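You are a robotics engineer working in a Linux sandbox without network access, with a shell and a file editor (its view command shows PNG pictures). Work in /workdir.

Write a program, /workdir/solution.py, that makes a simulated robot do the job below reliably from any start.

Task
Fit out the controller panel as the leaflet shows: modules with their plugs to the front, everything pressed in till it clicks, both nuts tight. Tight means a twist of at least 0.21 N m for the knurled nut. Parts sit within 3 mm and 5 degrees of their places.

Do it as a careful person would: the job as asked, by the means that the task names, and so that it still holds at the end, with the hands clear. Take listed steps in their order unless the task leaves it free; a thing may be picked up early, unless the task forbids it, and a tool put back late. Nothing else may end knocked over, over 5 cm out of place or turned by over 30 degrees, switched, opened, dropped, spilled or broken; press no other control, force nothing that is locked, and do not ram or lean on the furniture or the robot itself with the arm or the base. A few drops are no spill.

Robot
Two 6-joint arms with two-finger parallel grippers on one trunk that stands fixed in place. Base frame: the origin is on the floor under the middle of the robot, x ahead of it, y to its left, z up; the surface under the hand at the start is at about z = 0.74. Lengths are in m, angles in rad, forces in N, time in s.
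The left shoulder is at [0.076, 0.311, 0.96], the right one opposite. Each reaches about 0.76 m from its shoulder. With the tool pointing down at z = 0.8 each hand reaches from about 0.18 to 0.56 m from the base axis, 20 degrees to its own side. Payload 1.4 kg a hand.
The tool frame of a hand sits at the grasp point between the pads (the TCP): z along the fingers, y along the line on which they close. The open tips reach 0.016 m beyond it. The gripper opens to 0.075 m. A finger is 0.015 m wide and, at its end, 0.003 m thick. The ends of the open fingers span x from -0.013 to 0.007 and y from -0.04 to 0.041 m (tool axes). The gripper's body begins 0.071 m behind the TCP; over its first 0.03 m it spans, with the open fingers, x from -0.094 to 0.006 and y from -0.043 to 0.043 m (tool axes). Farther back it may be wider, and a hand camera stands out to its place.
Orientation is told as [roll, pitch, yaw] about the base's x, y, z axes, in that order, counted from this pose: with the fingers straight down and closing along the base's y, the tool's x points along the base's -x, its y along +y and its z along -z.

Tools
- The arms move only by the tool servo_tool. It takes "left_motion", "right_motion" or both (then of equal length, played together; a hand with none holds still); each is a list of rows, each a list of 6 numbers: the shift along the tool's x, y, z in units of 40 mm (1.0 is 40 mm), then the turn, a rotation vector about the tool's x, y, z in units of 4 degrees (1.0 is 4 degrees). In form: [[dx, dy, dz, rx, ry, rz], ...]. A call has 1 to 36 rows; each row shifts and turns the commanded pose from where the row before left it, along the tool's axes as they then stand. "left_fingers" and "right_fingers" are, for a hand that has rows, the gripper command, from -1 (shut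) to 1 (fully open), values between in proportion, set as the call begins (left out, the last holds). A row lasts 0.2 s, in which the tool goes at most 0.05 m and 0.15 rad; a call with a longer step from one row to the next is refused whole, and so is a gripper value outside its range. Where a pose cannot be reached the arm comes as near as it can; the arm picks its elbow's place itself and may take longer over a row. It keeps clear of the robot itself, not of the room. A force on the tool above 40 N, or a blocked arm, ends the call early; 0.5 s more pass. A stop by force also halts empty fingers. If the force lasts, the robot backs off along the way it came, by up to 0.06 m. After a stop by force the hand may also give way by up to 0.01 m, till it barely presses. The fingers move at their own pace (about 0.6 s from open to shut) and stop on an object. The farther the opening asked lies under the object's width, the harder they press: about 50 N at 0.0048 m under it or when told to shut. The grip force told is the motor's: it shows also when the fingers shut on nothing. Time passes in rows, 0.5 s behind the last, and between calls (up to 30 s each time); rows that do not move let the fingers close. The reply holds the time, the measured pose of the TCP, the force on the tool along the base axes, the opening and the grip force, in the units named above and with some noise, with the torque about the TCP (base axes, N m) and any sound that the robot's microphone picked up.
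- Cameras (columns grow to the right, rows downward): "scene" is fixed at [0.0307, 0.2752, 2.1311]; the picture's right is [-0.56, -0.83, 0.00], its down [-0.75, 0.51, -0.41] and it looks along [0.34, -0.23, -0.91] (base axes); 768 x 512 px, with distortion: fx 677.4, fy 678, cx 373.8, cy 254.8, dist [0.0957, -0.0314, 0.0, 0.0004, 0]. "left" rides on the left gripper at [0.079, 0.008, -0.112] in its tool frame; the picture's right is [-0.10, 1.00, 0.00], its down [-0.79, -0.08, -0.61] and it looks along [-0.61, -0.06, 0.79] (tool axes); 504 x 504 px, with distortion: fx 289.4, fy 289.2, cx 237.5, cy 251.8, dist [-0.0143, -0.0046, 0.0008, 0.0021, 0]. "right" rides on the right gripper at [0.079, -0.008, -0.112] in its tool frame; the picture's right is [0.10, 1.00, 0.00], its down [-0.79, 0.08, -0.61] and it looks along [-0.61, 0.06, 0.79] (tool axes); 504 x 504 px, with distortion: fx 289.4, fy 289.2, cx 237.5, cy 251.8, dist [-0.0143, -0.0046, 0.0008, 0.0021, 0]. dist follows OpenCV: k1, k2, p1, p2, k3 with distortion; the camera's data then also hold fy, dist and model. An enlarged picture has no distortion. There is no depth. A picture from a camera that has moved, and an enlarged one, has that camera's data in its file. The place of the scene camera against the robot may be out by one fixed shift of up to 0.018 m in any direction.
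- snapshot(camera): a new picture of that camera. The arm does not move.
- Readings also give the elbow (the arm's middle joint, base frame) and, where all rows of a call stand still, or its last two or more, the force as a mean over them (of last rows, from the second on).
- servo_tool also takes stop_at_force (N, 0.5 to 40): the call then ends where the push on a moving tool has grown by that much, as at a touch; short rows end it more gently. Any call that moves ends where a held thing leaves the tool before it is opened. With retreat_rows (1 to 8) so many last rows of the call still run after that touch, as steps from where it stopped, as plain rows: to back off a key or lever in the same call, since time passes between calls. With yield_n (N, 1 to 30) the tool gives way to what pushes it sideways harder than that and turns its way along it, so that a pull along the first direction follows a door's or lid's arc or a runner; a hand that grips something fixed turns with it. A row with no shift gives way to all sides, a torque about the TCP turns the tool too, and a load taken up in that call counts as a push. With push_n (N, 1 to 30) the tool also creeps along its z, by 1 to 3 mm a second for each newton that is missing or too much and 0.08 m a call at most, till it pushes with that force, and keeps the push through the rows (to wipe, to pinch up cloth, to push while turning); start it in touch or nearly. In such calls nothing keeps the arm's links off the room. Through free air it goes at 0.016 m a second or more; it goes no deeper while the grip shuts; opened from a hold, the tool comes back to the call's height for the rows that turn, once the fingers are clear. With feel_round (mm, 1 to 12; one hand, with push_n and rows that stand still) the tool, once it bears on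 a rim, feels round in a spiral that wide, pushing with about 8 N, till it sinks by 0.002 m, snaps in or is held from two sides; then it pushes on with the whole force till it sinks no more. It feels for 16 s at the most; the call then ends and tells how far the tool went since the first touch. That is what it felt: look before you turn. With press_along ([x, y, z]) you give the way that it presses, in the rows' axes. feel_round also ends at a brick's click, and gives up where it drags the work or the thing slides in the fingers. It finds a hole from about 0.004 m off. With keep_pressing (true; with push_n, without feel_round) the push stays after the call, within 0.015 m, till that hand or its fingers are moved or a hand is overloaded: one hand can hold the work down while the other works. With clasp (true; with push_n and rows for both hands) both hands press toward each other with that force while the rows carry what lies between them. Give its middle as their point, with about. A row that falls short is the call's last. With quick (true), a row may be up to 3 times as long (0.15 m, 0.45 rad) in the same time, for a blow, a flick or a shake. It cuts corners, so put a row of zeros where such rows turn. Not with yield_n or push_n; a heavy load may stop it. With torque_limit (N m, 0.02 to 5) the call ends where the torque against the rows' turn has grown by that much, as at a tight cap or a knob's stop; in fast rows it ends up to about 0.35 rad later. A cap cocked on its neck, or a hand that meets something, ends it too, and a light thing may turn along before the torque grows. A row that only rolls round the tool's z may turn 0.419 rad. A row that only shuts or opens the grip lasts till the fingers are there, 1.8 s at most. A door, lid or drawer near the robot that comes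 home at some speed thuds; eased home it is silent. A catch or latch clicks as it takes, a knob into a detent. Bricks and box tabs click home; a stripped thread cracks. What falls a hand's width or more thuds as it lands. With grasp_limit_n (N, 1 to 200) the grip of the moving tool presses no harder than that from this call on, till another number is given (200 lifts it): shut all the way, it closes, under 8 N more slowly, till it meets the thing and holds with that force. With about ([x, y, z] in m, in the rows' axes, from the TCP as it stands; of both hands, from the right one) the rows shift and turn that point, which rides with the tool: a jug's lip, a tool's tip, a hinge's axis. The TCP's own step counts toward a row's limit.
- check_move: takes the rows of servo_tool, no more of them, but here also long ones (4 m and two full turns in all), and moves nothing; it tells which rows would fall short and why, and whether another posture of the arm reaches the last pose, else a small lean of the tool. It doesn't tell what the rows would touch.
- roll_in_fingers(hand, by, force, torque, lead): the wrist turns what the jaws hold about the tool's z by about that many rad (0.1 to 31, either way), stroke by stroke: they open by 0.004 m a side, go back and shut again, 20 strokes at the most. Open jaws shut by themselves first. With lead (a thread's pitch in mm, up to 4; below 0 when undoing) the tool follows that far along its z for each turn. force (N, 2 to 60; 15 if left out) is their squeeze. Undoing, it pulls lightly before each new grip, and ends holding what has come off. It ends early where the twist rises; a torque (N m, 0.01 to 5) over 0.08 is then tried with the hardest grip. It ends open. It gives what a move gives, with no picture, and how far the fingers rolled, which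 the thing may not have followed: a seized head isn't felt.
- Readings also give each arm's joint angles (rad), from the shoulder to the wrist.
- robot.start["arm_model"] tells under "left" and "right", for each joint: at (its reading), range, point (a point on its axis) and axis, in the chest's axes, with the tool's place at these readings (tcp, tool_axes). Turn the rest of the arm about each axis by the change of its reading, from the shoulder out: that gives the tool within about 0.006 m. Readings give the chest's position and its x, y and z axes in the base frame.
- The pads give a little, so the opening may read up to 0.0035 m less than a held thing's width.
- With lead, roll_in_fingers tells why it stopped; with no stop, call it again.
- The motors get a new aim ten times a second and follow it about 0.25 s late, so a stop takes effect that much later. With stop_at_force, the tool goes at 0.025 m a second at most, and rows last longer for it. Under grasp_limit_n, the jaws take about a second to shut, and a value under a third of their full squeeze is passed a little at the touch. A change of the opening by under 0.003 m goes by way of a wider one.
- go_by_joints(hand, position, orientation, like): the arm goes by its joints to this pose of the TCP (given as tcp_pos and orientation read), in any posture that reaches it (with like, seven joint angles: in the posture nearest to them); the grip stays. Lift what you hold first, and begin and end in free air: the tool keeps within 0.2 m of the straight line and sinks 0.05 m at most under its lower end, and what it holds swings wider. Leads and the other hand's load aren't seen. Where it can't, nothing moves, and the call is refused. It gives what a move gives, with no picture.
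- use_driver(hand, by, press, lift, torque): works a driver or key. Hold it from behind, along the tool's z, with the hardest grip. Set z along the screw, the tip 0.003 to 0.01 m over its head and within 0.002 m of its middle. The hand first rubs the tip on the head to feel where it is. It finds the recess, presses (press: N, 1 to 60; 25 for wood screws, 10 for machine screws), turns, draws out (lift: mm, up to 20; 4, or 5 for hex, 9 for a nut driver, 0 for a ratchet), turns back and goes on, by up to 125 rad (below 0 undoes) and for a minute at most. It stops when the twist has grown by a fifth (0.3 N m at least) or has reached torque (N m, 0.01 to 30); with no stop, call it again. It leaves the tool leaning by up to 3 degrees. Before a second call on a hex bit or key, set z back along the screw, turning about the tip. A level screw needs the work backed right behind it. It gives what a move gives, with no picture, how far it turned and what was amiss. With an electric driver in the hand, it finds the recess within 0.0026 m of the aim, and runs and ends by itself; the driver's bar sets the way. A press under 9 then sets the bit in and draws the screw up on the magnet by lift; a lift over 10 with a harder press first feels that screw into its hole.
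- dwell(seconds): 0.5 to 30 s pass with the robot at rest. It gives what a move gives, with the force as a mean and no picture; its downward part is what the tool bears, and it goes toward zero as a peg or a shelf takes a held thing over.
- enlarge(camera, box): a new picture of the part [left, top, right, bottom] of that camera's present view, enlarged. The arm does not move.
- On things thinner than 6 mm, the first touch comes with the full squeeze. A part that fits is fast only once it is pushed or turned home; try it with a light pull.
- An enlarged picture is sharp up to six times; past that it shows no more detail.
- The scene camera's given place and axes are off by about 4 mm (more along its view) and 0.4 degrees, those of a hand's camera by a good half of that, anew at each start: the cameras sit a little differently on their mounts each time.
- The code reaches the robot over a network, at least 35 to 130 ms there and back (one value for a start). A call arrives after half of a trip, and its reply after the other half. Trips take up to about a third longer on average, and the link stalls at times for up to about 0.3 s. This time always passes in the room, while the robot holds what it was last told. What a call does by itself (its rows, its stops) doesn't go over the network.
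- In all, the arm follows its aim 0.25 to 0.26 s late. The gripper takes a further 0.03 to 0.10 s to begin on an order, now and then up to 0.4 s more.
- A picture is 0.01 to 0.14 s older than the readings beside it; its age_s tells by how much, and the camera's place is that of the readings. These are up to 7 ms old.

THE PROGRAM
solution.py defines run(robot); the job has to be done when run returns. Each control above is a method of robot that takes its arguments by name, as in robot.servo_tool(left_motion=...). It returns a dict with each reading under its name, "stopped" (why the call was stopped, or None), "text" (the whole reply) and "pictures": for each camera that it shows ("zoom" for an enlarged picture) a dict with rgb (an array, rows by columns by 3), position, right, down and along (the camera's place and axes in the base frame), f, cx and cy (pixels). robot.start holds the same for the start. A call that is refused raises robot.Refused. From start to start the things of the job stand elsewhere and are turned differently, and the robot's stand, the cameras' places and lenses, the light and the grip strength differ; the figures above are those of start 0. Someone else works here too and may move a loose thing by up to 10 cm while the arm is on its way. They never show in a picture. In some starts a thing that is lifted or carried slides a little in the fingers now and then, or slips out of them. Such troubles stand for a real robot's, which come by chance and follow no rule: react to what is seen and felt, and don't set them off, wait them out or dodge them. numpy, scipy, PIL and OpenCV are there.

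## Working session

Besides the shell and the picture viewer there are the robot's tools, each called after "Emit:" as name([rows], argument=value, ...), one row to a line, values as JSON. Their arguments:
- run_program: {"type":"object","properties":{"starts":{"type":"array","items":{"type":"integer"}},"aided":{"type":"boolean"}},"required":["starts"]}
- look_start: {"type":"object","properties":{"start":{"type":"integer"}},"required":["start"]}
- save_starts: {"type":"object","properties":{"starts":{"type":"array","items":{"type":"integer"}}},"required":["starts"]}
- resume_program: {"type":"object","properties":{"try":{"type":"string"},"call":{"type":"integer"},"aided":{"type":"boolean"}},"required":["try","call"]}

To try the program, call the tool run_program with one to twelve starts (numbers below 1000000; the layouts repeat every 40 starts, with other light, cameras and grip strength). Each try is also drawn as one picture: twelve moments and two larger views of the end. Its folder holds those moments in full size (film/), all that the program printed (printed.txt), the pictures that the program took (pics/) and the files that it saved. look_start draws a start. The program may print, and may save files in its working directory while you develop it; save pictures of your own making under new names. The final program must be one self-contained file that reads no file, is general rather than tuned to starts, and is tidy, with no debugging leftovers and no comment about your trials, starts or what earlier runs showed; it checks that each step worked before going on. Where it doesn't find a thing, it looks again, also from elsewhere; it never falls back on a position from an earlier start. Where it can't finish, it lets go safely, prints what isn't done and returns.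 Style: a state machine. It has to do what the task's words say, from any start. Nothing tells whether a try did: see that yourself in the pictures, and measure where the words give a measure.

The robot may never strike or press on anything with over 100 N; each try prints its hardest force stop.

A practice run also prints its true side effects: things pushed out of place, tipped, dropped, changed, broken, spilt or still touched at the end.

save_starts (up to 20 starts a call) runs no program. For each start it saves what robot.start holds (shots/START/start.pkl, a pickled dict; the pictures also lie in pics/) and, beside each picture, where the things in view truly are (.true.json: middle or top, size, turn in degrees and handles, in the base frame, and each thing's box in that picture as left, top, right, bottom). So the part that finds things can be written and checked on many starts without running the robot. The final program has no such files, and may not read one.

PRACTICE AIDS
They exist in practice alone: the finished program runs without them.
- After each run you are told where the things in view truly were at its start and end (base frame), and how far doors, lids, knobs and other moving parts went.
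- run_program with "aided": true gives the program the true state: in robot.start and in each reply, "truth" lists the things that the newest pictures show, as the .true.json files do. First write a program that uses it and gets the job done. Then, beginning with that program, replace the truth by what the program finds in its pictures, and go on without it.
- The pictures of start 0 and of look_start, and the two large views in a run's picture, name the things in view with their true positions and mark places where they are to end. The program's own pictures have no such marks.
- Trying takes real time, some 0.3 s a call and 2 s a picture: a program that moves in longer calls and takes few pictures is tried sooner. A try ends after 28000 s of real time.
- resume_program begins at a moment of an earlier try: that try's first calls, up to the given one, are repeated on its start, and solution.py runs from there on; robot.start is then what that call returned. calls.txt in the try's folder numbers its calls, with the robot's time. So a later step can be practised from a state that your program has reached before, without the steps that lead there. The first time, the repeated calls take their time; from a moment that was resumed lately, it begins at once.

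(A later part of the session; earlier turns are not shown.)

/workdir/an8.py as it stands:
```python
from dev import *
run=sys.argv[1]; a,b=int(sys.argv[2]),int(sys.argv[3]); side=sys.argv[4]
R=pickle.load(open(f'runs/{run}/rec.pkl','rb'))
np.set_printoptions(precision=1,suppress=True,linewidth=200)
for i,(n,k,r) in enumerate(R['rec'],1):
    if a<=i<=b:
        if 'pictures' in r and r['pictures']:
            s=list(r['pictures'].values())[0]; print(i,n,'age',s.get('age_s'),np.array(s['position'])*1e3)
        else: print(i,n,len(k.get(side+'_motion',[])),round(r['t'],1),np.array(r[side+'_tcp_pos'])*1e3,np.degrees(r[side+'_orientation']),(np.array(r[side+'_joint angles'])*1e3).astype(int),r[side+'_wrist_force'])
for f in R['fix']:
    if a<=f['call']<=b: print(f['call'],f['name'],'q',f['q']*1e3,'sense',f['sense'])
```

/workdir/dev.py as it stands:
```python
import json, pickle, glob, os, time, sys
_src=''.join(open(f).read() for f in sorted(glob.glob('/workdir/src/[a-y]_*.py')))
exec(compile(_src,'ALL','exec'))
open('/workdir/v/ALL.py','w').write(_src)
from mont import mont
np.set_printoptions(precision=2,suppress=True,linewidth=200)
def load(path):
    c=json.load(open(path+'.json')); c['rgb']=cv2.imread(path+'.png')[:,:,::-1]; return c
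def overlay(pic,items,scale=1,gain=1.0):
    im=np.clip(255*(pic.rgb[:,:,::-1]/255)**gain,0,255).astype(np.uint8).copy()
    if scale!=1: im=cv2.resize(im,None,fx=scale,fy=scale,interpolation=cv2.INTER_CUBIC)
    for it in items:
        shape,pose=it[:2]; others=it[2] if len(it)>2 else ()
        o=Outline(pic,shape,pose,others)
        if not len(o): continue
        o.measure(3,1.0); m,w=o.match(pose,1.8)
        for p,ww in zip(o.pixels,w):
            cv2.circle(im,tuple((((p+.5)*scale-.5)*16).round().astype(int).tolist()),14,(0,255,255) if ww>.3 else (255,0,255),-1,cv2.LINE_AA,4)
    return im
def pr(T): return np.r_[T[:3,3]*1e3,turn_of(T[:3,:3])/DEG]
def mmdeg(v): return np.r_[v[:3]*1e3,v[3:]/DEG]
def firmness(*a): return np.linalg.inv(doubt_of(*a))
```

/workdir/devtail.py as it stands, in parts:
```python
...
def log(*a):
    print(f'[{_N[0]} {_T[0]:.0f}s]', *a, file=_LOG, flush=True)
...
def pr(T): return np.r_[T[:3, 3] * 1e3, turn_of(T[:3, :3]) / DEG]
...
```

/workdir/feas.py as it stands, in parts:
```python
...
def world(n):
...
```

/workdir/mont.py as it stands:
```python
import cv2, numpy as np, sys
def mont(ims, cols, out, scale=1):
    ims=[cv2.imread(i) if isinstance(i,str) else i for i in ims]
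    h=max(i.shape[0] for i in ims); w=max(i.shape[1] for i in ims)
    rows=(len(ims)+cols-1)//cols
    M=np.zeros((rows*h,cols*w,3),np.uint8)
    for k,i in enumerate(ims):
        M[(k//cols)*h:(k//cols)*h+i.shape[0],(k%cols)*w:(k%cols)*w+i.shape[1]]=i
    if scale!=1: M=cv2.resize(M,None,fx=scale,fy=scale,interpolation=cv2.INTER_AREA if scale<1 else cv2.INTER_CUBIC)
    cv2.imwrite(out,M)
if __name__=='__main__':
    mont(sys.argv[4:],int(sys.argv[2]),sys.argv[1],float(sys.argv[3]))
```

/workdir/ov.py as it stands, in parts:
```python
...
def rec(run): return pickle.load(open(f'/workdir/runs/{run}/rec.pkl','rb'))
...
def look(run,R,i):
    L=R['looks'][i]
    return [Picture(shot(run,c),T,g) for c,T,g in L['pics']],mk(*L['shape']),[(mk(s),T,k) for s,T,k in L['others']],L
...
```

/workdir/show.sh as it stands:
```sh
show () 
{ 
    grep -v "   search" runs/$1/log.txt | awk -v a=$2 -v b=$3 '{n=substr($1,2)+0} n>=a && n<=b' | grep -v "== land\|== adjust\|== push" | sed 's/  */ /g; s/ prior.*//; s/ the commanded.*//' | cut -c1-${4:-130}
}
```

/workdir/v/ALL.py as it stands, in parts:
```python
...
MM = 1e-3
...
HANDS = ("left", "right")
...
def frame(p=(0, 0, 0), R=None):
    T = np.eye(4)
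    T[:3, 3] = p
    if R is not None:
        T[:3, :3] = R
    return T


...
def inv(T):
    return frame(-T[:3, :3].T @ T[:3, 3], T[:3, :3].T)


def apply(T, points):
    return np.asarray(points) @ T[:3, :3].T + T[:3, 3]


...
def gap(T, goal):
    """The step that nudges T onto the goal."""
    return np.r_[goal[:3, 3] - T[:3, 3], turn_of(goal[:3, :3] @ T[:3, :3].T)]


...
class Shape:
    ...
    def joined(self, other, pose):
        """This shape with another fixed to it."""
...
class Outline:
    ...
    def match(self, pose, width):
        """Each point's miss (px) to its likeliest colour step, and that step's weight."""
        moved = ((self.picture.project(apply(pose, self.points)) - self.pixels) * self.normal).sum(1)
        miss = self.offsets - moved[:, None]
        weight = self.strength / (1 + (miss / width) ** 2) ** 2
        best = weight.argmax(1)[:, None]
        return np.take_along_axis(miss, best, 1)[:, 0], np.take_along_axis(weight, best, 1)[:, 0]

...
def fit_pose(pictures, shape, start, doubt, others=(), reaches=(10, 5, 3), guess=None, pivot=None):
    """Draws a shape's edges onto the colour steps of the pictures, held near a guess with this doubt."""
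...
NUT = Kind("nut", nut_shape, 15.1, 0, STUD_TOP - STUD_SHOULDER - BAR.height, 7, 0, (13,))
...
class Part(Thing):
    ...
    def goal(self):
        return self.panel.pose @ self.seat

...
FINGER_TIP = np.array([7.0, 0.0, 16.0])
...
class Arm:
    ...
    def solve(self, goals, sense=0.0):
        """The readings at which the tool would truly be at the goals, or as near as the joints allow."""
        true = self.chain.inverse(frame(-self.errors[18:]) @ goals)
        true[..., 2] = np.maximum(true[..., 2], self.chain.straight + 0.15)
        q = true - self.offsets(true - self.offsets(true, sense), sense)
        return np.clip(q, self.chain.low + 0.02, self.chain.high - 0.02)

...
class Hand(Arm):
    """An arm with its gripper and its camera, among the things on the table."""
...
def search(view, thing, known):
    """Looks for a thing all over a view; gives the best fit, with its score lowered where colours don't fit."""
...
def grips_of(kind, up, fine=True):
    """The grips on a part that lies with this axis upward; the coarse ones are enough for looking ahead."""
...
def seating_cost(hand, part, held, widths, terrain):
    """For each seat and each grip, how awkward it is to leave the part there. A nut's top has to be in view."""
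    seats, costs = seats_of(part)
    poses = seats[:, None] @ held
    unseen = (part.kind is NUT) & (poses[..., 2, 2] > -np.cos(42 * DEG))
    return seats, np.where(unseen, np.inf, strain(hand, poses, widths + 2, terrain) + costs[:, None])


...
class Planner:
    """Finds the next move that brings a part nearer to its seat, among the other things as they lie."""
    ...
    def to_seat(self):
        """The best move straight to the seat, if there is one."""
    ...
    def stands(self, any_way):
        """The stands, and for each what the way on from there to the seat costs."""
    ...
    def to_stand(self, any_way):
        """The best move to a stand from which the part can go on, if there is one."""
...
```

```bash
cd /workdir; cat > an21.py <<'EOF'
import re,glob,sys,numpy as np
np.set_printoptions(precision=1,suppress=True,linewidth=220)
rows={}
for f in sorted(glob.glob(f'runs/{sys.argv[1]}_start*/log.txt')):
    L=open(f).read().split('\n'); miss=None
    for n,l in enumerate(L):
        m=re.search(r'miss \[(.*?)\]',l)
        if m: miss=np.array(m[1].split(),float)
        m=re.match(r'\[(\d+) \d+s\] == push (\w+) (\w+)',l)
        if m:
            ev=''
            for l2 in L[n+1:]:
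                if '== ' in l2: break
                if 'heard: snap' in l2: ev+='S'
                elif 'TROUBLE' in l2: ev+='!'
                elif 'pressed' in l2: ev+='p'+re.search(r'asked (\d+)',l2)[1]
            rows.setdefault(m[3],[]).append((round(-miss[2],1),f'({miss[0]:.1f},{miss[1]:.1f}){ev}'))
for k in sys.argv[2:]:
    print(k,' '.join(f'{a}{b}' for a,b in sorted(rows[k])))
EOF
python an21.py 013 plug relay fuse module
```

```text
plug -3.3(1.7,-1.3)! -2.4(0.3,-1.0)p15p15 -2.2(-2.3,1.2)p13p13 -2.0(-0.8,0.2)p12p12 -2.0(0.4,-0.6)p13p13 -1.9(1.0,-1.2)p12! -1.8(-0.0,0.5)p12p12 -1.8(-0.2,0.1)! -1.8(0.2,-1.2)p12p12 -1.8(1.4,-0.3)p12p12 -1.8(2.8,-1.5)p12p12 -1.7(0.6,0.7)p12p12 -1.7(1.0,-0.0)p12! -1.7(1.5,1.1)p12p12 -1.6(1.7,-1.2)! -1.2(1.0,0.3)! -1.1(1.6,-0.2)Sp14 -1.0(-1.3,-0.4)! -1.0(0.1,0.1)S! -0.9(-0.4,-0.5)! -0.9(-1.6,-0.1)p12p12 -0.9(-1.6,-0.2)S! -0.8(0.4,0.6)S! -0.8(1.4,0.2)p12p12 -0.8(1.8,1.1)p13p13 -0.7(-0.0,0.4)! -0.7(1.3,-0.3)S! -0.7(1.3,-1.5)S! -0.6(0.0,0.5)S! -0.5(0.2,1.8)p13p13 -0.5(0.3,0.0)p13p13 -0.5(1.5,0.5)p13p13 -0.4(0.2,-0.4)p13p13 -0.2(-1.9,-0.0)p13p13 -0.2(0.5,0.4)Sp12 -0.2(2.7,0.6)p13p13 -0.1(-0.5,-0.4)p13p13 -0.1(-0.9,0.5)p12p12 -0.1(-1.2,-1.1)p13p13 -0.1(0.9,-0.9)p13p13 -0.1(1.1,1.1)p13p13 -0.1(1.2,-0.2)Sp15 0.0(-0.2,-0.5)p13p13 0.0(-0.6,0.5)p12p12 -0.0(-1.2,-0.1)p13p13 0.1(-0.8,-0.4)p13p13 0.1(-0.9,-1.0)p13p13 0.1(0.9,0.4)p12p12 0.2(-1.5,0.0)p10! 0.2(0.6,0.0)S! 0.4(1.1,0.1)S! 0.5(1.4,1.0)Sp14 0.6(-1.1,0.4)! 0.6(0.4,-0.2)Sp12 0.6(0.9,0.2)S! 0.7(-0.8,0.2)! 0.7(-1.2,-0.0)S! 0.7(0.2,0.1)Sp12 0.8(-0.6,0.4)S! 0.8(-1.0,0.4)S! 0.8(0.8,-1.2)p13 0.9(-0.6,0.1)S! 0.9(1.0,0.2)Sp14 0.9(1.0,0.3)Sp12 1.0(0.7,-0.6)Sp12 1.0(1.5,1.2)Sp15 1.1(-0.6,0.0)S! 1.1(-0.8,0.2)Sp13 1.1(-1.2,0.1)Sp13 1.1(0.2,0.1)Sp11 1.1(1.4,0.2)Sp11 1.2(-0.0,0.3)S! 1.2(-0.5,0.4)Sp12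 1.2(1.6,-0.9)Sp13 1.3(-1.5,0.1)S! 1.3(1.0,0.1)Sp12 1.3(1.4,0.1)Sp11 1.4(0.0,-0.1)Sp13 1.4(0.1,-1.1)Sp15 1.5(1.3,0.2)S! 1.6(1.1,0.1)Sp12 1.7(-0.1,-0.2)S! 1.7(-1.5,-1.4)S! 1.7(2.7,-0.3)S! 1.8(2.2,0.1)Sp11 1.9(-0.1,0.1)Sp10 1.9(2.3,-1.4)! 2.1(-1.2,0.3)Sp11 2.2(-0.2,0.2)S! 2.2(1.5,0.1)Sp13 2.2(3.3,-0.7)Sp12 2.3(-1.9,0.2)S! 2.4(-4.0,0.4)p11p11 2.5(-0.1,0.1)Sp12 2.5(0.7,0.1)Sp11 2.8(0.1,0.2)Sp11 3.2(-0.8,0.2)Sp11 3.4(6.3,-1.6)Sp10 5.4(-1.0,0.1)p14 5.4(0.1,0.4)p13 6.4(0.3,0.4)p14
relay -0.1(-0.1,-0.9)! 0.0(0.1,-0.7)Sp13 0.0(1.3,-1.5)Sp15 0.2(1.7,-0.5)p12Sp12 0.4(1.1,0.2)p12Sp12 0.4(1.3,-1.3)Sp13 0.5(1.2,0.3)! 0.7(0.6,0.2)! 0.8(1.0,-1.4)p13Sp13 0.9(0.3,0.3)Sp19 1.0(0.4,-0.5)Sp18 1.1(-1.4,0.0)Sp14 1.1(1.3,-0.2)Sp14 1.2(-0.1,0.2)Sp13 1.2(-0.5,-0.0)Sp19 1.2(-1.4,-0.8)p10p10 1.2(1.2,-0.5)Sp14 1.3(-0.9,-1.3)p12Sp12 1.3(0.5,-0.5)Sp19 1.4(-1.1,0.4)Sp19 1.4(-1.5,-0.6)p13 1.4(0.5,0.2)! 1.4(0.6,-0.3)Sp17 1.4(0.9,1.6)p14Sp14 1.4(1.1,-0.8)Sp14 1.5(-0.4,0.0)Sp16 1.5(0.0,0.3)Sp16 1.5(0.2,0.2)Sp15 1.5(0.7,0.7)Sp19 1.6(1.5,-0.2)Sp15 1.7(-1.0,0.2)p13p13 1.7(0.7,0.3)Sp19 1.8(-0.1,-0.4)Sp19 1.8(1.1,0.3)Sp13 1.9(0.2,0.6)p14 1.9(0.7,1.0)p11Sp11 1.9(1.0,0.6)p13 2.0(-2.0,-0.7)p16Sp16 2.1(0.2,0.2)Sp19 2.2(-1.1,-0.9)Sp19 2.3(0.0,-0.5)Sp19 2.9(-0.9,5.4)p19p19 3.3(0.9,-3.0)p15Sp15 3.5(-0.5,6.8)Sp12 3.6(-1.7,-2.0)p14Sp14 3.8(1.1,-0.9)Sp14 4.8(-2.7,-0.6)p19 5.0(-2.6,0.3)p19 5.4(-2.0,2.6)p19
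fuse 1.1(0.2,-0.1)Sp19 1.5(-0.4,-0.1)Sp19 1.5(-0.8,0.0)Sp19 1.7(0.3,0.0)Sp19 1.8(-0.4,0.0)Sp18 1.8(-0.5,0.3)Sp19 1.9(-0.7,-0.0)Sp19 2.0(-0.4,0.2)Sp19 2.0(-1.0,-0.0)Sp19 2.0(-1.1,0.0)Sp19 2.0(0.8,-0.0)Sp19 2.1(-0.3,-0.0)Sp19 2.2(-0.0,0.5)Sp19 2.4(-1.0,-0.1)Sp19 2.5(-0.8,-0.0)Sp19 2.5(-1.0,0.0)Sp18 2.6(-1.2,-0.1)Sp19 2.6(1.2,0.6)Sp19 2.7(-0.6,-0.0)Sp19 2.8(-0.6,0.0)Sp18 2.8(0.9,0.1)Sp19 2.9(-0.7,-0.0)Sp19 3.2(-0.8,-0.1)Sp19 3.2(0.1,0.1)Sp18 3.5(-0.4,0.0)Sp19 3.7(-0.5,-0.0)Sp19 3.9(-0.8,-0.0)Sp19 3.9(0.1,0.1)Sp18 4.3(0.5,0.5)Sp19 5.5(-0.3,-0.0)Sp19
module -0.4(0.6,0.3)p12p12 -0.2(0.7,-1.8)p12p12 -0.0(-1.4,0.6)p7 0.3(-0.5,-1.7)p14p14 0.5(0.7,-0.2)p7 0.6(-1.5,0.0)p7 0.7(-0.3,0.4)p7 0.7(1.0,-0.3)p7 0.7(1.0,1.3)Sp14 1.0(0.2,-0.2)p7 1.0(0.4,-0.6)p7 1.0(1.2,0.0)p7 1.1(-1.3,-0.8)p7p7 1.1(0.4,-0.8)p7p7 1.1(0.7,-0.3)p7 1.2(0.1,-0.1)p7 1.2(0.3,0.0)Sp13 1.2(0.5,0.0)p7 1.3(-0.6,-0.1)! 1.3(0.7,-0.9)p7p7 1.4(-0.3,0.3)Sp15 1.4(-0.7,-0.0)! 1.4(0.2,-0.0)p7 1.4(0.6,-0.3)! 1.4(0.6,0.3)p7 1.5(-0.0,0.1)Sp15 1.5(-0.2,-0.0)! 1.5(-0.9,2.1)Sp13 1.6(-0.0,0.1)Sp12 1.6(-0.3,-0.1)S! 1.6(-0.7,-0.1)! 1.6(0.1,0.0)Sp12 1.6(0.5,-0.1)! 1.6(0.5,-0.5)! 1.8(-0.3,-0.0)S! 1.8(-0.6,-0.1)p7 1.8(0.5,-0.0)p7 1.9(-0.4,-0.1)S! 2.0(0.3,0.0)! 2.0(0.4,-0.2)p7 2.1(0.5,-0.2)p7 2.2(-0.3,-0.2)p7 2.2(-0.4,-0.0)p11Sp11 2.2(-0.5,0.1)p7 2.2(0.3,-0.6)p7 2.3(0.4,0.1)p11Sp11 2.3(0.7,-0.7)p7 2.4(-0.6,-0.0)S! 2.4(-0.7,-0.0)Sp14 2.4(0.7,-0.2)p7 2.4(1.0,-0.5)p7 2.6(-0.6,-0.0)p7 2.7(-0.7,0.2)p12Sp12 2.7(0.7,0.1)! 2.7(1.3,-0.9)p7 2.8(-0.3,0.1)p7 2.9(0.7,-0.8)p7 3.0(1.6,-0.5)p7 3.1(-0.4,-0.1)p7 3.1(-1.1,0.3)! 3.1(1.1,0.2)Sp12 3.2(5.1,5.4)p14p14 3.4(-0.7,-0.0)p12Sp12 3.4(-0.8,0.0)p10 3.5(0.6,-0.3)p7 3.6(-262.8,123.0)p15p15 3.7(0.1,0.7)! 3.8(-1.5,0.1)! 4.0(-0.4,0.1)S! 4.6(2.2,0.6)! 4.7(1.2,-0.5)p7 7.1(-1.6,-0.2)p7 8.7(-0.6,0.6)p7
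```

```bash
cd /workdir; python seq.py 'relay' 013_start0 013_start2 013_start3 013_start5 013_start8 013_start11 | tr -d '\n' | sed 's/start/\nstart/g; s/  */ /g' | cut -c1-300
```

```text
start0 orange relay : pick@850 (L39 to -90 seat dz 0) hov . PUSH@862 l39/19.6N off[-0.1 0.3 1.8 -0.1 6.7 0.7] PRESS@868 l20/20.6N l21/20.6N off[-1.8 -0.5 2.7 -0. 12.1 -1. ] pick@878 (L26 to -90 seat dz 0) hov . . PUSH@892 SNAP l26/19.6N off[0.1 -0.1 0.7 -2.2 0.9 -0.7] fitted
start0 teal relay : pick@899 (L34 to -90 seat dz 0) hov . PUSH@911 l34/19.6N off[-0.3 1.5 6.5 7.3 -0.8 -0.2] pick@919 (L34 to -90 seat dz 0) hov . PUSH@931 SNAP l34/19.6N off[0.4 0. 0.4 1.1 -0.3 -0.3] fitted pick@939 (R51 to 90 seat dz 0) hov . . PUSH@953 r51/14.6N off[-0.9 -12.4 -1.8 -8.1 0.4 0.8] 
start0 orange relay : pick@1070 (R41 to 90 seat dz 0) hov . . PUSH@1084 SNAP r40/16.6N off[0. 0.3 -0.3 -0.2 -0.5 0.1] fitted
start2 orange relay : pick@371 (L25 to -90 seat dz 0) hov . PUSH@383 SNAP l25/19.6N off[-0.2 -0.3 0.3 -2. -0.1 -0.1] fitted
start2 teal relay : pick@390 (L40 to -90 seat dz 0) hov . PUSH@403 l40/19.6N off[-4. -0.9 -0.5 -0.3 0.4 -0.6] look_around@409 find pick@423 (L18 to -90 seat dz 0) hov . PUSH@435 SNAP l19/19.6N off[0. -0.4 0.7 -2.1 0.5 -0.4] fitted pick@443 (R46 to 90 seat dz 0) hov . PUSH@455 SNAP r47/14.5N off[0. -
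start2 orange relay : pick@462 (R43 to 90 seat dz 0) hov . . PUSH@476 SNAP r44/15.4N off[-0.1 -0.3 0.1 -0.8 -0.6 0. ] fitted
start3 orange relay : pick@593 (L35 to -0 seat dz 0) hov . PUSH@605 l35/16.3N SNAP l35/16.3N off[0.3 0.2 -0.3 0.1 -0.1 0.2] fitted
start3 teal relay : pick@615 (R51 to 90 seat dz 0) hov . PUSH@627 r52/12.5N SNAP r52/12.5N off[-0.2 -0.2 0.9 0.6 -2.1 0.2] fitted pick@636 (R44 to 90 seat dz 0) hov . PUSH@648 r45/14.3N SNAP r44/14.3N off[-0.3 0.5 -0.1 -0.7 -0.7 -1.2] fitted
start3 orange relay : look_around@657 pick@661 (R61 to -0 seat dz 0) hov . . PUSH@675 r60/10.7N r60/10.7N off[-0.6 -0.1 4.7 2. 3.3 1.5] PRESS@683 SNAP l25/20.6N off[0.9 -0.4 0.1 -2.2 -1.3 -0.7] fitted
start5 orange relay : pick@316 (L38 to -90 seat dz 0) hov . PUSH@328 SNAP l39/18.2N off[-0.3 -0.6 -0.2 -1.2 0.2 0.2] fitted
start5 teal relay : pick@335 (L29 to -90 seat dz 0) hov . PUSH@348 SNAP l29/19.5N off[0.1 -0.5 0.2 -1.7 -1.4 0.2] fitted pick@356 (R45 to 89 seat dz 0) hov . PUSH@368 r46/13.6N off[-0.3 -4.2 -3.1 -5.4 -0.3 0.4] pick@377 (L20 to -90 seat dz 0) hov . PUSH@391 SNAP l19/19.6N off[-0. -0. -0. -1. -0.1 -0
start5 orange relay : pick@399 (R37 to 90 seat dz 0) hov . PUSH@411 SNAP r38/15.4N off[-0.1 0. 0.4 0.3 -1.8 0.2] fitted
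start8 orange relay : pick@312 (L26 to -90 seat dz 0) hov . PUSH@324 SNAP l25/19.6N off[-0.2 -0.5 0.3 -2. -0.5 -0.2] fitted
start8 teal relay : pick@332 (R53 to 90 seat dz 0) hov . PUSH@344 SNAP r53/12.3N off[-0.3 0.3 0.3 -0.3 -0.8 -0. ] fitted pick@351 (R43 to 90 seat dz 0) hov . . PUSH@365 SNAP r45/14.0N off[0.1 -0.1 -0.2 -1.1 -1.3 0.3] fitted
start8 orange relay : pick@372 (R41 to 90 seat dz 0) hov . PUSH@385 SNAP r39/15.2N off[0. -0. -0. 0.5 -0.2 0.4] fitted
start11 orange relay : pick@468 (L34 to 0 seat dz 0) hov . PUSH@480 l34/13.7N l33/13.7N off[0.9 0.1 1. 0.4 -1.6 0.1] PRESS@488 SNAP l14/20.6N off[0.1 -0.2 0.1 -0.8 -1.1 -0.2] fitted
start11 teal relay : pick@498 (R53 to 91 seat dz 0) hov . . . PUSH@514 !blk (R52 to 91 seat dz 0) hov . . back_off@526 hov . . PUSH@536 r52/12.5N SNAP r52/12.5N off[-0.6 1. -0.2 0.4 0.2 0.8] fitted pick@545 (R49 to 90 seat dz 0) hov . PUSH@557 SNAP r53/13.0N off[-0.4 -0.7 0.9 0.9 2.3 -0.5] fitted
start11 orange relay : pick@564 (R46 to 90 seat dz 0) hov . PUSH@576 SNAP r46/14.4N off[-0.1 -0.3 -0. -0.7 0.1 0. ] fitted
```

```bash
cd /workdir; . ./show.sh; show 013_start0 947 958 170; echo; show 013_start5 362 372 170; echo; show 013_start2 398 408 170; python an8.py 013_start0 951 956 right | cut -c1-170; python an8.py 013_start5 366 371 right | cut -c1-170;  python an8.py 013_start2 401 406 left | cut -c1-170
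```

```text
[947 1506s] fit#485 teal relay 0.87/37 d [ 0.2 0.1 -0.1 0.3 -0.2 0. ]
[947 1506s] fit#486 panel 0.84/698 d [-1.3 1. 0.7 1.9 0.4 0.7]
[949 1507s] fit#487 panel 0.92/633 d [ 0.3 0.1 -0.5 -0.2 -0.1 -0.2]
[949 1507s] fit#488 teal relay 0.94/73 d [ 0.3 0.3 0.1 -0.4 0.1 0.1]
[951 1510s] fit#489 panel 0.86/504 d [-0.9 0.4 -0.8 -0.3 0.1 0. ]
[951 1510s] fit#490 teal relay 0.91/60 d [ 0.4 0.1 -0. 0. 0.4 0. ]
[951 1510s] in place [ 0.4 -2.1 5. 0.1 0.5 0.1]
[951 1510s] miss [ 0.4 -2.1 -1. 0.1 0.5 0.1] F [2.5 0.3 5.7]
[953 1514s] fit#491 panel 0.88/461 d [-0.9 0. -0.3 -0.1 0.2 0.1]
[953 1514s] fit#492 teal relay 0.91/51 d [ 0.1 0.1 -0.2 -0. -0.1 0. ]
[953 1514s] in place [ 0.2 0.6 4.1 0.3 -0.9 0.2]
[953 1514s] miss [ 0.2 0.6 -1.9 0.3 -0.9 0.2] F [1.9 0.4 4.6]
[954 1516s] pressed r lean 51 asked 14.6 step [-0. -0. -0.] got [ 13. 5.2 -12.5] moved [-2. -2. -8.6 -0.7 0.2 0.3]
[955 1516s] fit#493 panel 0.92/467 d [-2.6 -2.4 -4.8 -0.7 0.7 -0.2]
[955 1516s] fit#494 teal relay 0.52/47 d [ 0.4 0.6 0.1 0.2 0.5 -0. ]
[955 1516s] fit#495 teal relay 0.60/65 d [ -0.3 -14.3 -1.3 -4.4 0.3 -0. ]
[955 1516s] in place [ -0.7 -16.2 -1.9 -4.2 -0.8 0.6]
[955 1516s] read [ -3.4 -18.6 -6.5 -4.8 -0. 0.5] hardest 14.6
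[955 1516s] == let_go teal relay
[958 1522s] == check teal relay

[362 573s] fit#197 teal relay 0.72/171 d [ 0. 0.3 -0.4 0.1 0.1 0.4]
[362 573s] opening 27.1 hold vs plan [-0. 1. 0.8 0.1 0.1 0.4]
[362 573s] == carry teal relay
[362 573s] right lean 45 to 89 tip [ 0. 2. 19.] skew 0 seat dz 0 cost 0.2
[362 573s] == hover teal relay
[364 577s] fit#198 teal relay 0.59/57 d [ 0.2 -0.1 0.1 -0.2 0. 0. ]
[364 577s] fit#199 panel 0.88/595 d [-1.6 3.8 2.2 -0.2 -0.4 -0.2]
[366 580s] fit#200 panel 0.88/632 d [-0.5 -0.2 -0.2 -0. 0. 0. ]
[366 580s] fit#201 teal relay 0.75/112 d [-0.2 -0.3 0.1 -0.4 -0.3 -0.1]
[368 583s] fit#202 panel 0.82/517 d [-1.1 1.3 -0.9 -0.1 0.1 0.2]
[368 583s] fit#203 teal relay 0.62/78 d [-0.2 -0.3 0.2 -0.4 -0.2 0. ]
[368 583s] in place [-1.5 -0.6 4.6 -0.1 0.4 0.4]
[368 583s] miss [-1.5 -0.6 -1.4 -0.1 0.4 0.4] F [3. 1.4 3.1]
[369 586s] pressed r lean 46 asked 13.6 step [0. 0. 0.] got [ -2.9 -1.4 -12.2] moved [-1.9 -0.4 -5.2 -0.1 0.8 -0.2]
[370 586s] fit#204 panel 0.82/497 d [-4.2 0.6 -5.2 -0.6 0.6 0.2]
[370 586s] fit#205 teal relay 0.49/79 d [-0.2 0.1 0.1 0. -0.2 -0. ]
[370 586s] fit#206 teal relay 0.67/70 d [-0.8 -8.1 -7.8 -1.6 -0.4 -0. ]
[370 586s] in place [-1.3 -9.5 -4.3 -1.2 0.4 0.2]
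[370 586s] read [-5.5 -8.9 -9.4 -1.8 1. 0.5] hardest 13.6
[370 586s] == let_go teal relay

[399 585s] fit#197 teal relay 0.79/58 d [-0.3 -0.2 0.1 0.3 0.4 0.1]
[399 585s] fit#198 panel 0.86/521 d [-2.2 0.2 -3.4 -0. 0.4 -0.1]
[401 587s] fit#199 panel 0.88/522 d [ 0.5 -0.7 0.8 -0.2 -0.2 0.1]
[401 587s] fit#200 teal relay 0.87/68 d [-0.1 0.8 -4.4 0.8 0.8 0.2]
[403 590s] fit#201 panel 0.85/511 d [ 0.7 0.4 -0.9 0.2 0.1 0.3]
[403 590s] fit#202 teal relay 0.81/27 d [-0. 0.1 -0.1 -0.1 0.6 0.1]
[403 590s] in place [-2.6 0.3 1. 0.1 -0. -0.5]
[403 590s] miss [-2.6 0.3 -5. 0.1 -0. -0.5] F [ 4.6 -1.1 4.9]
[404 592s] pressed l lean 40 asked 19.6 step [-0. -0. -0.] got [ 1.2 -0.3 -16.9] moved [-2.5 0.9 -5.1 0.3 0.6 -0.1]
[405 592s] fit#203 panel 0.86/517 d [-2.1 1.5 -5.9 0.7 0.6 0.1]
[405 592s] fit#204 teal relay 0.85/12 d [ 0. -0. 0.1 0. 0.6 0.1]
[405 592s] in place [-2.6 0.3 1. -0.1 -0.1 -0.5]
[405 592s] read [-4.7 1.8 -4.9 0.6 0.6 -0.4] hardest 19.6
[405 592s] == let_go teal relay
[408 598s] == check teal relay
951 enlarge age 0.106 [533.1 -73.5 801.9]
952 servo_tool 12 1513.8 [525.   65.9 795.1] [ -2.5 -52.2  92. ] [ 515 1086    0 1087  384  824 -834] [1.9, 0.4, 4.6]
953 enlarge age 0.136 [532.8 -71.5 800.4]
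954 servo_tool 6 1515.9 [523.1  63.9 786.5] [ -2.2 -51.5  92. ] [ 517 1100    0 1089  387  829 -846] [1.1, -0.7, 13.3]
955 enlarge age 0.12 [531.4 -73.2 793.8]
956 servo_tool 4 1518.6 [524.8  66.1 792.3] [ -3.2 -52.4  92.9] [ 515 1091    0 1094  372  820 -843] [-2.2, -1.1, 0.1]
366 enlarge age 0.055 [525.5 -60.4 836.8]
367 servo_tool 11 583.3 [522.7  74.3 798.8] [ -3.  -46.2  91. ] [ 559 1108    0  979  513  939 -826] [3.0, 1.4, 3.1]
368 enlarge age 0.043 [526.3 -60.3 818.6]
369 servo_tool 6 585.5 [520.   73.9 793.1] [ -1.7 -46.   90.1] [ 560 1119    0  977  517  935 -822] [0.7, -0.3, 12.7]
370 enlarge age 0.054 [524.6 -61.8 813.4]
371 servo_tool 4 588.0 [522.7  75.  798.7] [ -2.7 -46.5  90.9] [ 557 1114    0  972  513  932 -826] [-3.5, -2.6, -1.0]
366 panel q [ 564.9 1081.3  961.8  552.7  959.2 -817.2] sense [ 1.  1.  1. -1.  1.  1.]
401 enlarge age 0.046 [527.8 229.4 845.4]
402 servo_tool 11 590.4 [523.4  94.9 797.4] [  1.6 -41.9 -89.4] [  271   890     0  1346   627   883 -1180] [4.6, -1.1, 4.9]
403 enlarge age 0.025 [526.6 228.2 827. ]
404 servo_tool 6 592.4 [521.1  96.3 792.2] [  0.8 -41.6 -88.9] [  269   899     0  1351   627   887 -1182] [1.3, -1.1, 19.5]
405 enlarge age 0.04 [524.9 229.3 822.6]
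406 servo_tool 4 594.6 [522.3  94.4 798. ] [  1.2 -42.5 -89.3] [  267   890     0  1349   628   873 -1182] [-4.2, -0.7, -0.3]
401 panel q [  269.3   869.8  1309.    687.5   895.3 -1170.7] sense [-1.  1.  1. -1. -1.  1.]
```

```bash
cd /workdir; python ov.py 013_start2 197 200 202 204 013_start0 492 494 495 013_start5 205 s.7 n4
```

```text
(no output)
```

View /workdir/v/a.png

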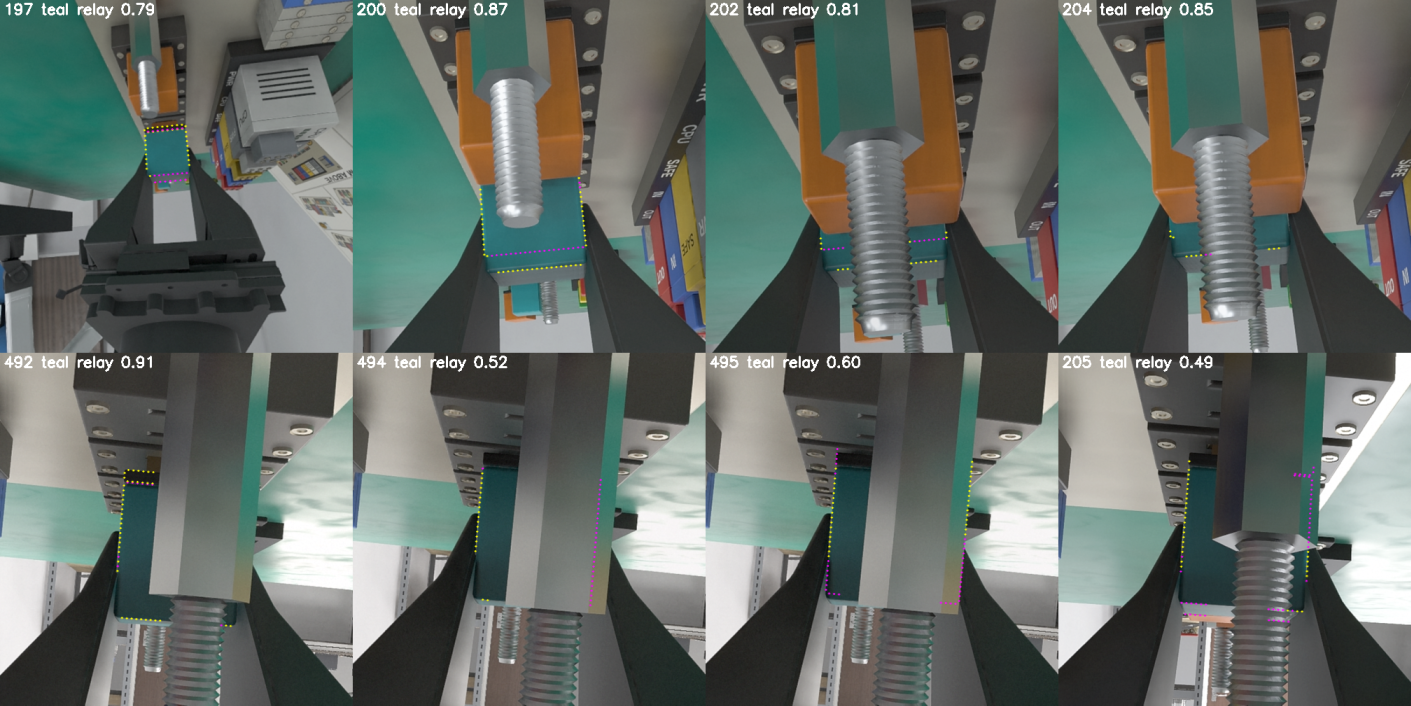

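```bash
cd /workdir; cat > an22.py <<'EOF'
"""fits of a load that jumped far beyond the prior: near score vs best score"""
from ov import *
np.set_printoptions(precision=1,suppress=True,linewidth=220)
for run in sorted(glob.glob(f'runs/{sys.argv[1]}_start*')):
    run=run[5:]; R=rec(run); Ls=R['looks']
    for i,L in enumerate(Ls):
        if L['name'] in('panel','?') or L['post'] is None or L['score']<.55: continue
        own=apply(inv(L['guess']),L['pivot']); d=np.r_[apply(L['pose'],own)-L['pivot'],gap(L['guess'],L['pose'])[3:]]
        m2=d@np.linalg.solve(L['doubt'],d)
        if m2>14 and np.sqrt(np.trace(L['doubt'][:3,:3]))<5e-3:
            pics,S,O,L=look(run,R,i); f=fit_pose(pics,S,L['guess'],L['doubt'],O,pivot=L['pivot'])
            d0=np.r_[apply(f.pose,own)-L['pivot'],gap(L['guess'],f.pose)[3:]]
            print(run[9:],i,L['name'],f"m2 {m2:.0f} best {L['score']:.2f}",mmdeg(d),f'near {f.score:.2f}/{f.count} m2 {d0@np.linalg.solve(L["doubt"],d0):.0f}')
EOF
python an22.py 013 > v/o.txt; wc -l v/o.txt; awk '{s=$NF; if (s<14) print}' v/o.txt | head -70
```

```text
26 v/o.txt
0 57 white module m2 19 best 0.64 [  3.    4.8   0.9 -13.1   0.7  19.1] near 0.58/189 m2 5
0 58 white module m2 22 best 0.84 [ 3.5 -4.4  6.5 21.4 13.3 -0.5] near 0.65/258 m2 0
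11 37 white module m2 25 best 0.99 [-0.6 -0.2 -2.3 -9.9  0.4 -0.1] near 0.35/148 m2 2
11 98 red module m2 28 best 0.93 [ -1.1  -0.6  -2.1 -10.2  -0.7  -0.4] near 0.37/189 m2 8
13 36 white module m2 20 best 0.99 [-1.2 -0.2 -2.1 -8.5 -0.2 -0.1] near 0.46/163 m2 5
13 59 yellow module m2 22 best 0.99 [-1.4  0.1  1.8 -6.4  6.  -0.3] near 0.53/210 m2 8
2 200 teal relay m2 22 best 0.87 [-0.1  0.8 -4.4  0.8  0.8  0.2] near 0.77/71 m2 2
3 92 blue module m2 25 best 0.95 [ 4.8  2.5 -2.   0.8 -1.3  0.1] near 0.50/158 m2 13
3 235 red plug m2 28 best 0.80 [-0.1 -0.1 -6.9  0.   1.3 -0.2] near 0.79/80 m2 1
5 305 steel bar m2 25 best 0.74 [-1.  -6.8 -2.2  2.5 -0.1 -2. ] near 0.61/49 m2 1
5 314 steel bar m2 19 best 0.72 [-1.1 -1.3  0.1  0.1  1.1 -2.3] near 0.57/68 m2 0
7 65 yellow module m2 16 best 0.83 [ 5.   0.7  2.   1.6  2.9 14.4] near 0.66/193 m2 8
8 85 red module m2 33 best 0.90 [ -1.1   0.3  -0.2 -11.2   0.3  -0.2] near 0.22/107 m2 1
8 169 red plug m2 26 best 0.87 [ 0.1  2.   0.9 -0.2 -0.3  9.4] near 0.69/87 m2 2
8 315 brass nut m2 52 best 0.71 [-3.7 -0.2  6.5  3.  -2.9 -0.3] near 0.33/176 m2 2
9 235 steel bar m2 16 best 0.71 [-2.2 -2.6  1.4 -1.9 -1.8 -0.5] near 0.43/133 m2 0
```

```bash
cd /workdir; for s in 0 11 14; do grep -A1 "== plan brass\|== carry brass" runs/013_start$s/log.txt | grep "lean\|NONE" | sed 's/  */ /g' | cut -c1-150 | head -12; grep -A6 "== pick brass" runs/013_start$s/log.txt | grep "hold vs" | sed 's/  */ /g' | head -5; echo; done
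```

```text
[1182 1895s] right lean 20 from 79 to 75 tip [-1. -4. 2.] skew 0 stand [430. 0. 740. 0. 0. 0.] cost 4.4
[1191 1909s] NONE
[1199 1928s] left lean 20 from -0 to -0 tip [-4. -0. 2.] skew 0 seat dz 7 cost 0.3
[1208 1940s] left lean 20 to 5 tip [-4. -0. 1.] skew 0 seat dz 7 cost 0.2
[1329 2237s] right lean 55 from -15 to 45 tip [ 4. -1. 2.] skew 0 stand [ 360. -240. 740. 0. 0. 60.] cost 5.3
[1339 2251s] NONE
[1346 2263s] right lean 55 from -1 to 60 tip [ 4. -0. 2.] skew 0 stand [ 360. -240. 740. 0. 0. 60.] cost 5.3
[1356 2275s] NONE
[1363 2286s] right lean 55 from -1 to 60 tip [ 4. -0. 2.] skew 0 stand [ 360. -240. 740. 0. 0. 60.] cost 5.3
[1373 2298s] NONE
[1380 2309s] right lean 55 from -1 to 60 tip [ 4. -0. 2.] skew 0 stand [ 360. -240. 740. 0. 0. 60.] cost 5.6
[1390 2322s] NONE
[1191 1909s] opening 26.6 hold vs plan [ 0.5 2. 1.1 0.4 -0.2 1. ]
[1208 1940s] opening 26.3 hold vs plan [-0.6 0. 1.4 -0.1 0.4 -5.6]
[1339 2251s] opening 26.6 hold vs plan [-7.1 1.9 0.7 1.1 0.6 -4.7]
[1356 2275s] opening 25.2 hold vs plan [-6.8 -0.2 1.4 -0.4 0.3 -0. ]
[1373 2298s] opening 25.2 hold vs plan [-4.4 -0.1 1.4 -0.4 0.3 0. ]

[689 1099s] right lean 20 from -77 to -45 tip [-1. 4. 2.] skew 0 stand [360. 0. 740. 0. 0. 30.] cost 4.4
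[699 1117s] NONE
[707 1135s] left lean 20 from 60 to 0 tip [-4. -0. 2.] skew 0 seat dz 7 cost 0.3
[716 1147s] left lean 20 to 0 tip [-3. -0. 0.] skew 0 seat dz 7 cost 0.2
[793 1396s] right lean 55 from 16 to 75 tip [4. 1. 2.] skew 0 stand [ 360. -240. 740. 0. 0. 60.] cost 6.1
[802 1409s] NONE
[809 1420s] right lean 55 from 17 to 75 tip [4. 1. 2.] skew 0 stand [ 360. -240. 740. 0. 0. 60.] cost 6.0
[818 1431s] NONE
[825 1443s] right lean 55 from 2 to 60 tip [ 4. -0. 2.] skew 0 stand [ 360. -240. 740. 0. 0. 60.] cost 6.2
[834 1454s] NONE
[841 1466s] right lean 55 from 1 to 60 tip [ 4. -0. 2.] skew 0 stand [ 360. -240. 740. 0. 0. 60.] cost 6.4
[851 1478s] NONE
[699 1117s] opening 25.2 hold vs plan [ 0.3 -0.8 1.3 -0.1 -0.1 14.7]
[716 1147s] opening 25.2 hold vs plan [-1.4 0.1 1.7 -0. 0.1 -0.1]
[802 1409s] opening 25.2 hold vs plan [ 1.8 0.5 0.9 -0.3 0.4 15. ]
[818 1431s] opening 26.2 hold vs plan [-4.8 -1.1 1.5 0.9 0.7 -4.1]
[834 1454s] opening 26.0 hold vs plan [-1. 0. 1.2 -0.1 0.3 0.4]

[806 1308s] right lean 20 from -60 to -60 tip [-2. 4. 2.] skew 0 stand [ 360. -120. 740. 0. 0. 0.] cost 4.4
[816 1327s] NONE
[824 1343s] left lean 20 from 30 to -0 tip [-4. -0. 2.] skew 0 seat dz 7 cost 0.3
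[833 1356s] left lean 21 to -1 tip [-3. 0. 1.] skew 0 seat dz 7 cost 0.2
[964 1639s] right lean 55 from 29 to 30 tip [4. 2. 2.] skew 0 stand [ 360. -120. 740. 0. 0. 0.] cost 5.3
[973 1653s] NONE
[980 1665s] right lean 55 from 22 to 15 tip [4. 1. 2.] skew 0 stand [ 360. -120. 740. 0. 0. 0.] cost 5.3
[989 1676s] NONE
[996 1688s] right lean 55 from 22 to 15 tip [4. 1. 2.] skew 0 stand [ 360. -120. 740. 0. 0. 0.] cost 5.4
[1006 1700s] NONE
[1013 1711s] right lean 55 from 21 to 15 tip [4. 1. 2.] skew 0 stand [ 360. -120. 740. 0. 0. 0.] cost 5.8
[1023 1724s] NONE
[816 1327s] opening 25.2 hold vs plan [-0.2 0.3 1.1 0.1 -0.1 30.2]
[833 1356s] opening 25.2 hold vs plan [-0.7 -0. 1. -0.3 1.1 0.2]
[973 1653s] opening 25.0 hold vs plan [-1.6 -0.6 1.2 0.2 0.2 30. ]
[989 1676s] opening 26.4 hold vs plan [-4.4 -0.8 1.1 0.6 1.1 -0. ]
[1006 1700s] opening 26.6 hold vs plan [-4. -1.1 1.2 -0.7 0.3 -2.4]
```

```bash
cd /workdir; . ./show.sh; show 013_start14 955 982 200 | grep -v "fit#" | head -40
```

```text
[961 1632s] tighten True head [np.float64(65.1), np.float64(62.7), np.float64(60.3), np.float64(58.0), np.float64(55.8), np.float64(53.9), np.float64(52.2), np.float64(50.5), np.float64(48.9), np.floa
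[963 1635s] == fitted brass nut
[963 1635s] == choose brass nut
[963 1635s] == plan brass nut
[964 1639s] right lean 55 from 29 to 30 tip [4. 2. 2.] skew 0 stand [ 360. -120. 740. 0. 0. 0.] cost 5.3
[964 1639s] == approach brass nut
[966 1644s] == pick brass nut
[973 1653s] opening 25.0 hold vs plan [-1.6 -0.6 1.2 0.2 0.2 30. ]
[973 1653s] == carry brass nut
[973 1653s] NONE
[973 1653s] == set_down brass nut
[980 1665s] == choose brass nut
[980 1665s] == plan brass nut
[980 1665s] right lean 55 from 22 to 15 tip [4. 1. 2.] skew 0 stand [ 360. -120. 740. 0. 0. 0.] cost 5.3
[980 1665s] == approach brass nut
[982 1668s] == pick brass nut
```

```bash
cd /workdir; cat > pw.py <<'EOF'
"""planning world: the first n parts fitted"""
from feas import world,Rb
from dev import *
def stage(n,k):
    r,panel,parts,things=world(n); H=[Hand(r,s,things) for s in HANDS]
    for p in parts[:k]:
        panel.shape=panel.shape.joined(p.shape,p.seat); things.remove(p)
    return H,panel,parts,things
def desc(m,part):
    if m is None: return 'NONE'
    G = m.target @ m.held; lean = np.degrees(np.arccos(-G[2, 2])); hd = lambda T: np.degrees(np.arctan2(-T[0, 1], T[1, 1]))
    tip = apply(m.held, FINGER_TIP * MM) / MM
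    return (f"{m.hand.side[0]}{lean:.0f}@{hd(part.pose @ m.entry):.0f}>{hd(G):.0f} a{tip[0]:.0f},{tip[1]:.0f} d{part.kind.height-tip[2]:.0f} " + (f"sk{np.degrees(np.linalg.norm(gap(m.entry, m.held)[3:])):.0f} " if not np.allclose(m.entry,m.held) else '')
            + (f'dz{(m.target[2, 3] - part.goal[2, 3]) / MM:.0f}' if np.linalg.norm(m.target[:2, 3] - part.goal[:2, 3]) < .01 else f'ST({m.target[0,3]:.2f},{m.target[1,3]:.2f})') + f' c{m.cost:.1f}')
EOF
cat > t9.py <<'EOF'
from pw import *
H,panel,parts,things=stage(14,19); p=parts[19]; p.pose=frame([.36,-.12,.74])
P=Planner(H,p,things); print(desc(P.to_seat(),p),desc(P.to_stand(False),p))
st,on=P.stands(False); print(on.reshape(2,5,12).min(-1))
for h in H:
    g=grips_of(NUT,(0,0,1.)); seats,c=seating_cost(h,p,g.held,g.width,P.terrain)
    for i in np.flatnonzero(np.isfinite(c).any(0)):
        if g.rows[i][5][0]==0: print(h.side,g.rows[i][5][1],[ (round(np.degrees(np.arctan2(-T[0,1],T[1,1]))),round(x,1)) for T,x in zip(seats@g.held[i],c[:,i]) if np.isfinite(x)])
EOF
python t9.py
```

```text
l25@-30>-30 a-3,1 d13 dz7 c0.5 l20@-120>-120 a2,4 d13 ST(0.36,-0.12) c4.5
[[0.57 0.57 0.57 0.57 0.57]
 [0.57 0.57 0.57 0.57 0.57]]
left -40 [(90, np.float64(1.7)), (-150, np.float64(0.8))]
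left -35 [(90, np.float64(1.6)), (-150, np.float64(0.8))]
left -30 [(90, np.float64(1.6)), (-150, np.float64(0.8))]
left -25 [(90, np.float64(1.6)), (-150, np.float64(0.9))]
left -20 [(90, np.float64(1.7)), (-150, np.float64(1.0))]
left -15 [(90, np.float64(1.8)), (-150, np.float64(1.5))]
left 20 [(-30, np.float64(1.7))]
left 25 [(0, np.float64(0.8)), (15, np.float64(1.7)), (-75, np.float64(1.3)), (-60, np.float64(0.6)), (-45, np.float64(0.3)), (-30, np.float64(0.2)), (-15, np.float64(0.4))]
left 30 [(0, np.float64(0.2)), (15, np.float64(0.6)), (-90, np.float64(1.6)), (-75, np.float64(0.3)), (-60, np.float64(0.2)), (-45, np.float64(0.2)), (-30, np.float64(0.2)), (-15, np.float64(0.2))]
left 35 [(0, np.float64(0.2)), (15, np.float64(0.2)), (30, np.float64(1.4)), (-90, np.float64(0.7)), (-75, np.float64(0.2)), (-60, np.float64(0.2)), (-45, np.float64(0.2)), (-30, np.float64(0.2)), (-15, np.float64(0.2))]
left 40 [(0, np.float64(0.2)), (15, np.float64(0.2)), (30, np.float64(0.7)), (-90, np.float64(0.2)), (-75, np.float64(0.2)), (-60, np.float64(0.2)), (-45, np.float64(0.2)), (-30, np.float64(0.2)), (-15, np.float64(0.2))]
right -40 [(150, np.float64(0.7))]
right -35 [(150, np.float64(0.7)), (-90, np.float64(1.8))]
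right -30 [(150, np.float64(0.7)), (-90, np.float64(1.7))]
right -25 [(150, np.float64(0.8)), (-90, np.float64(1.8))]
right -20 [(150, np.float64(1.3))]
right 25 [(0, np.float64(1.1)), (15, np.float64(0.6)), (30, np.float64(0.4)), (45, np.float64(0.5)), (60, np.float64(0.8)), (75, np.float64(1.7))]
right 30 [(0, np.float64(0.2)), (15, np.float64(0.2)), (30, np.float64(0.2)), (45, np.float64(0.2)), (60, np.float64(0.2)), (75, np.float64(0.5)), (-15, np.float64(0.9))]
right 35 [(0, np.float64(0.2)), (15, np.float64(0.2)), (30, np.float64(0.2)), (45, np.float64(0.2)), (60, np.float64(0.2)), (75, np.float64(0.2)), (90, np.float64(0.9)), (-15, np.float64(0.2))]
right 40 [(0, np.float64(0.2)), (15, np.float64(0.2)), (30, np.float64(0.2)), (45, np.float64(0.2)), (60, np.float64(0.2)), (75, np.float64(0.2)), (90, np.float64(0.3)), (-30, np.float64(1.1)), (-15, np.float64(0.2))]
```

```bash
cd /workdir; cat > t9.py <<'EOF'
from ov import *
R=rec('013_start14')
for i,L in enumerate(R['looks']):
    if L['name']=='brass nut' and 963<=L['pics'][0][0]<=985:
        print(i,L['pics'][0][0],pr(L['guess']),pr(L['pose']),round(L['score'],2))
        if L['pics'][0][0]==982:
            for s,T,k in L['others']: print('   ',len(s),pr(T))
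EOF
python t9.py; grep -n "GIVING" runs/013_start{0,11,14}/log.txt
```

```text
435 966 [ 725.2  -289.29  739.99    0.02    0.09   -0.92] [ 725.18 -291.76  738.21   -0.11    0.08   -1.41] 0.67
436 968 [ 725.37 -289.7   739.97    0.05    0.     -1.24] [ 728.37 -288.19  738.96    0.29    0.02    6.54] 0.67
437 973 [ 723.11 -292.67  774.79    0.44    1.52   36.27] [ 721.69 -293.39  775.53    0.62    1.75   36.28] 0.83
438 975 [ 725.52 -293.23  765.42   -0.23    0.43    6.24] [ 725.02 -293.25  765.39   -0.03    0.54    6.21] 0.83
439 982 [ 732.19 -290.47  740.      0.      0.      6.52] [ 730.72 -291.07  740.53    0.18    0.2     6.33] 0.83
    6 [ 732.29 -291.41  805.82  -23.3   122.2    12.1 ]
    54 [575.39  15.49 740.     0.     0.    -0.37]
    3 [483.53 311.53 740.01  -0.02  -0.    -0.38]
    3 [ 565.06 -241.48  739.98   -0.02   -0.03   -0.4 ]
    3 [ 659.78 -250.3   740.     -0.01   -0.01   -0.4 ]
    2 [394.01  54.57 754.13  88.   -23.47 -23.53]
    2 [ 360.73 -242.78  740.      0.      0.    -60.  ]
    2 [483.57 310.89 743.     0.04   0.01  -0.57]
    2 [483.16 234.83 743.     0.03  -0.    -0.72]
    4 [ 384.34 -177.53  740.     -0.08   -0.12  146.25]
440 984 [ 730.9  -291.09  740.02    0.08    0.13    6.39] [ 734.61 -288.94  738.77    0.12   -0.17    7.12] 0.72
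runs/013_start0/log.txt:196:[163 260s] !!!! GIVING UP on white module
runs/013_start0/log.txt:501:[371 616s] !!!! GIVING UP on yellow module
runs/013_start0/log.txt:1261:[838 1336s] !!!! GIVING UP on red plug
runs/013_start11/log.txt:513:[372 637s] !!!! GIVING UP on red module
runs/013_start11/log.txt:1259:[926 1584s] !!!! GIVING UP on brass nut
runs/013_start14/log.txt:403:[300 509s] !!!! GIVING UP on blue module
runs/013_start14/log.txt:550:[393 641s] !!!! GIVING UP on red module
runs/013_start14/log.txt:1002:[687 1132s] !!!! GIVING UP on teal relay
runs/013_start14/log.txt:1429:[1096 1828s] !!!! GIVING UP on brass nut
```

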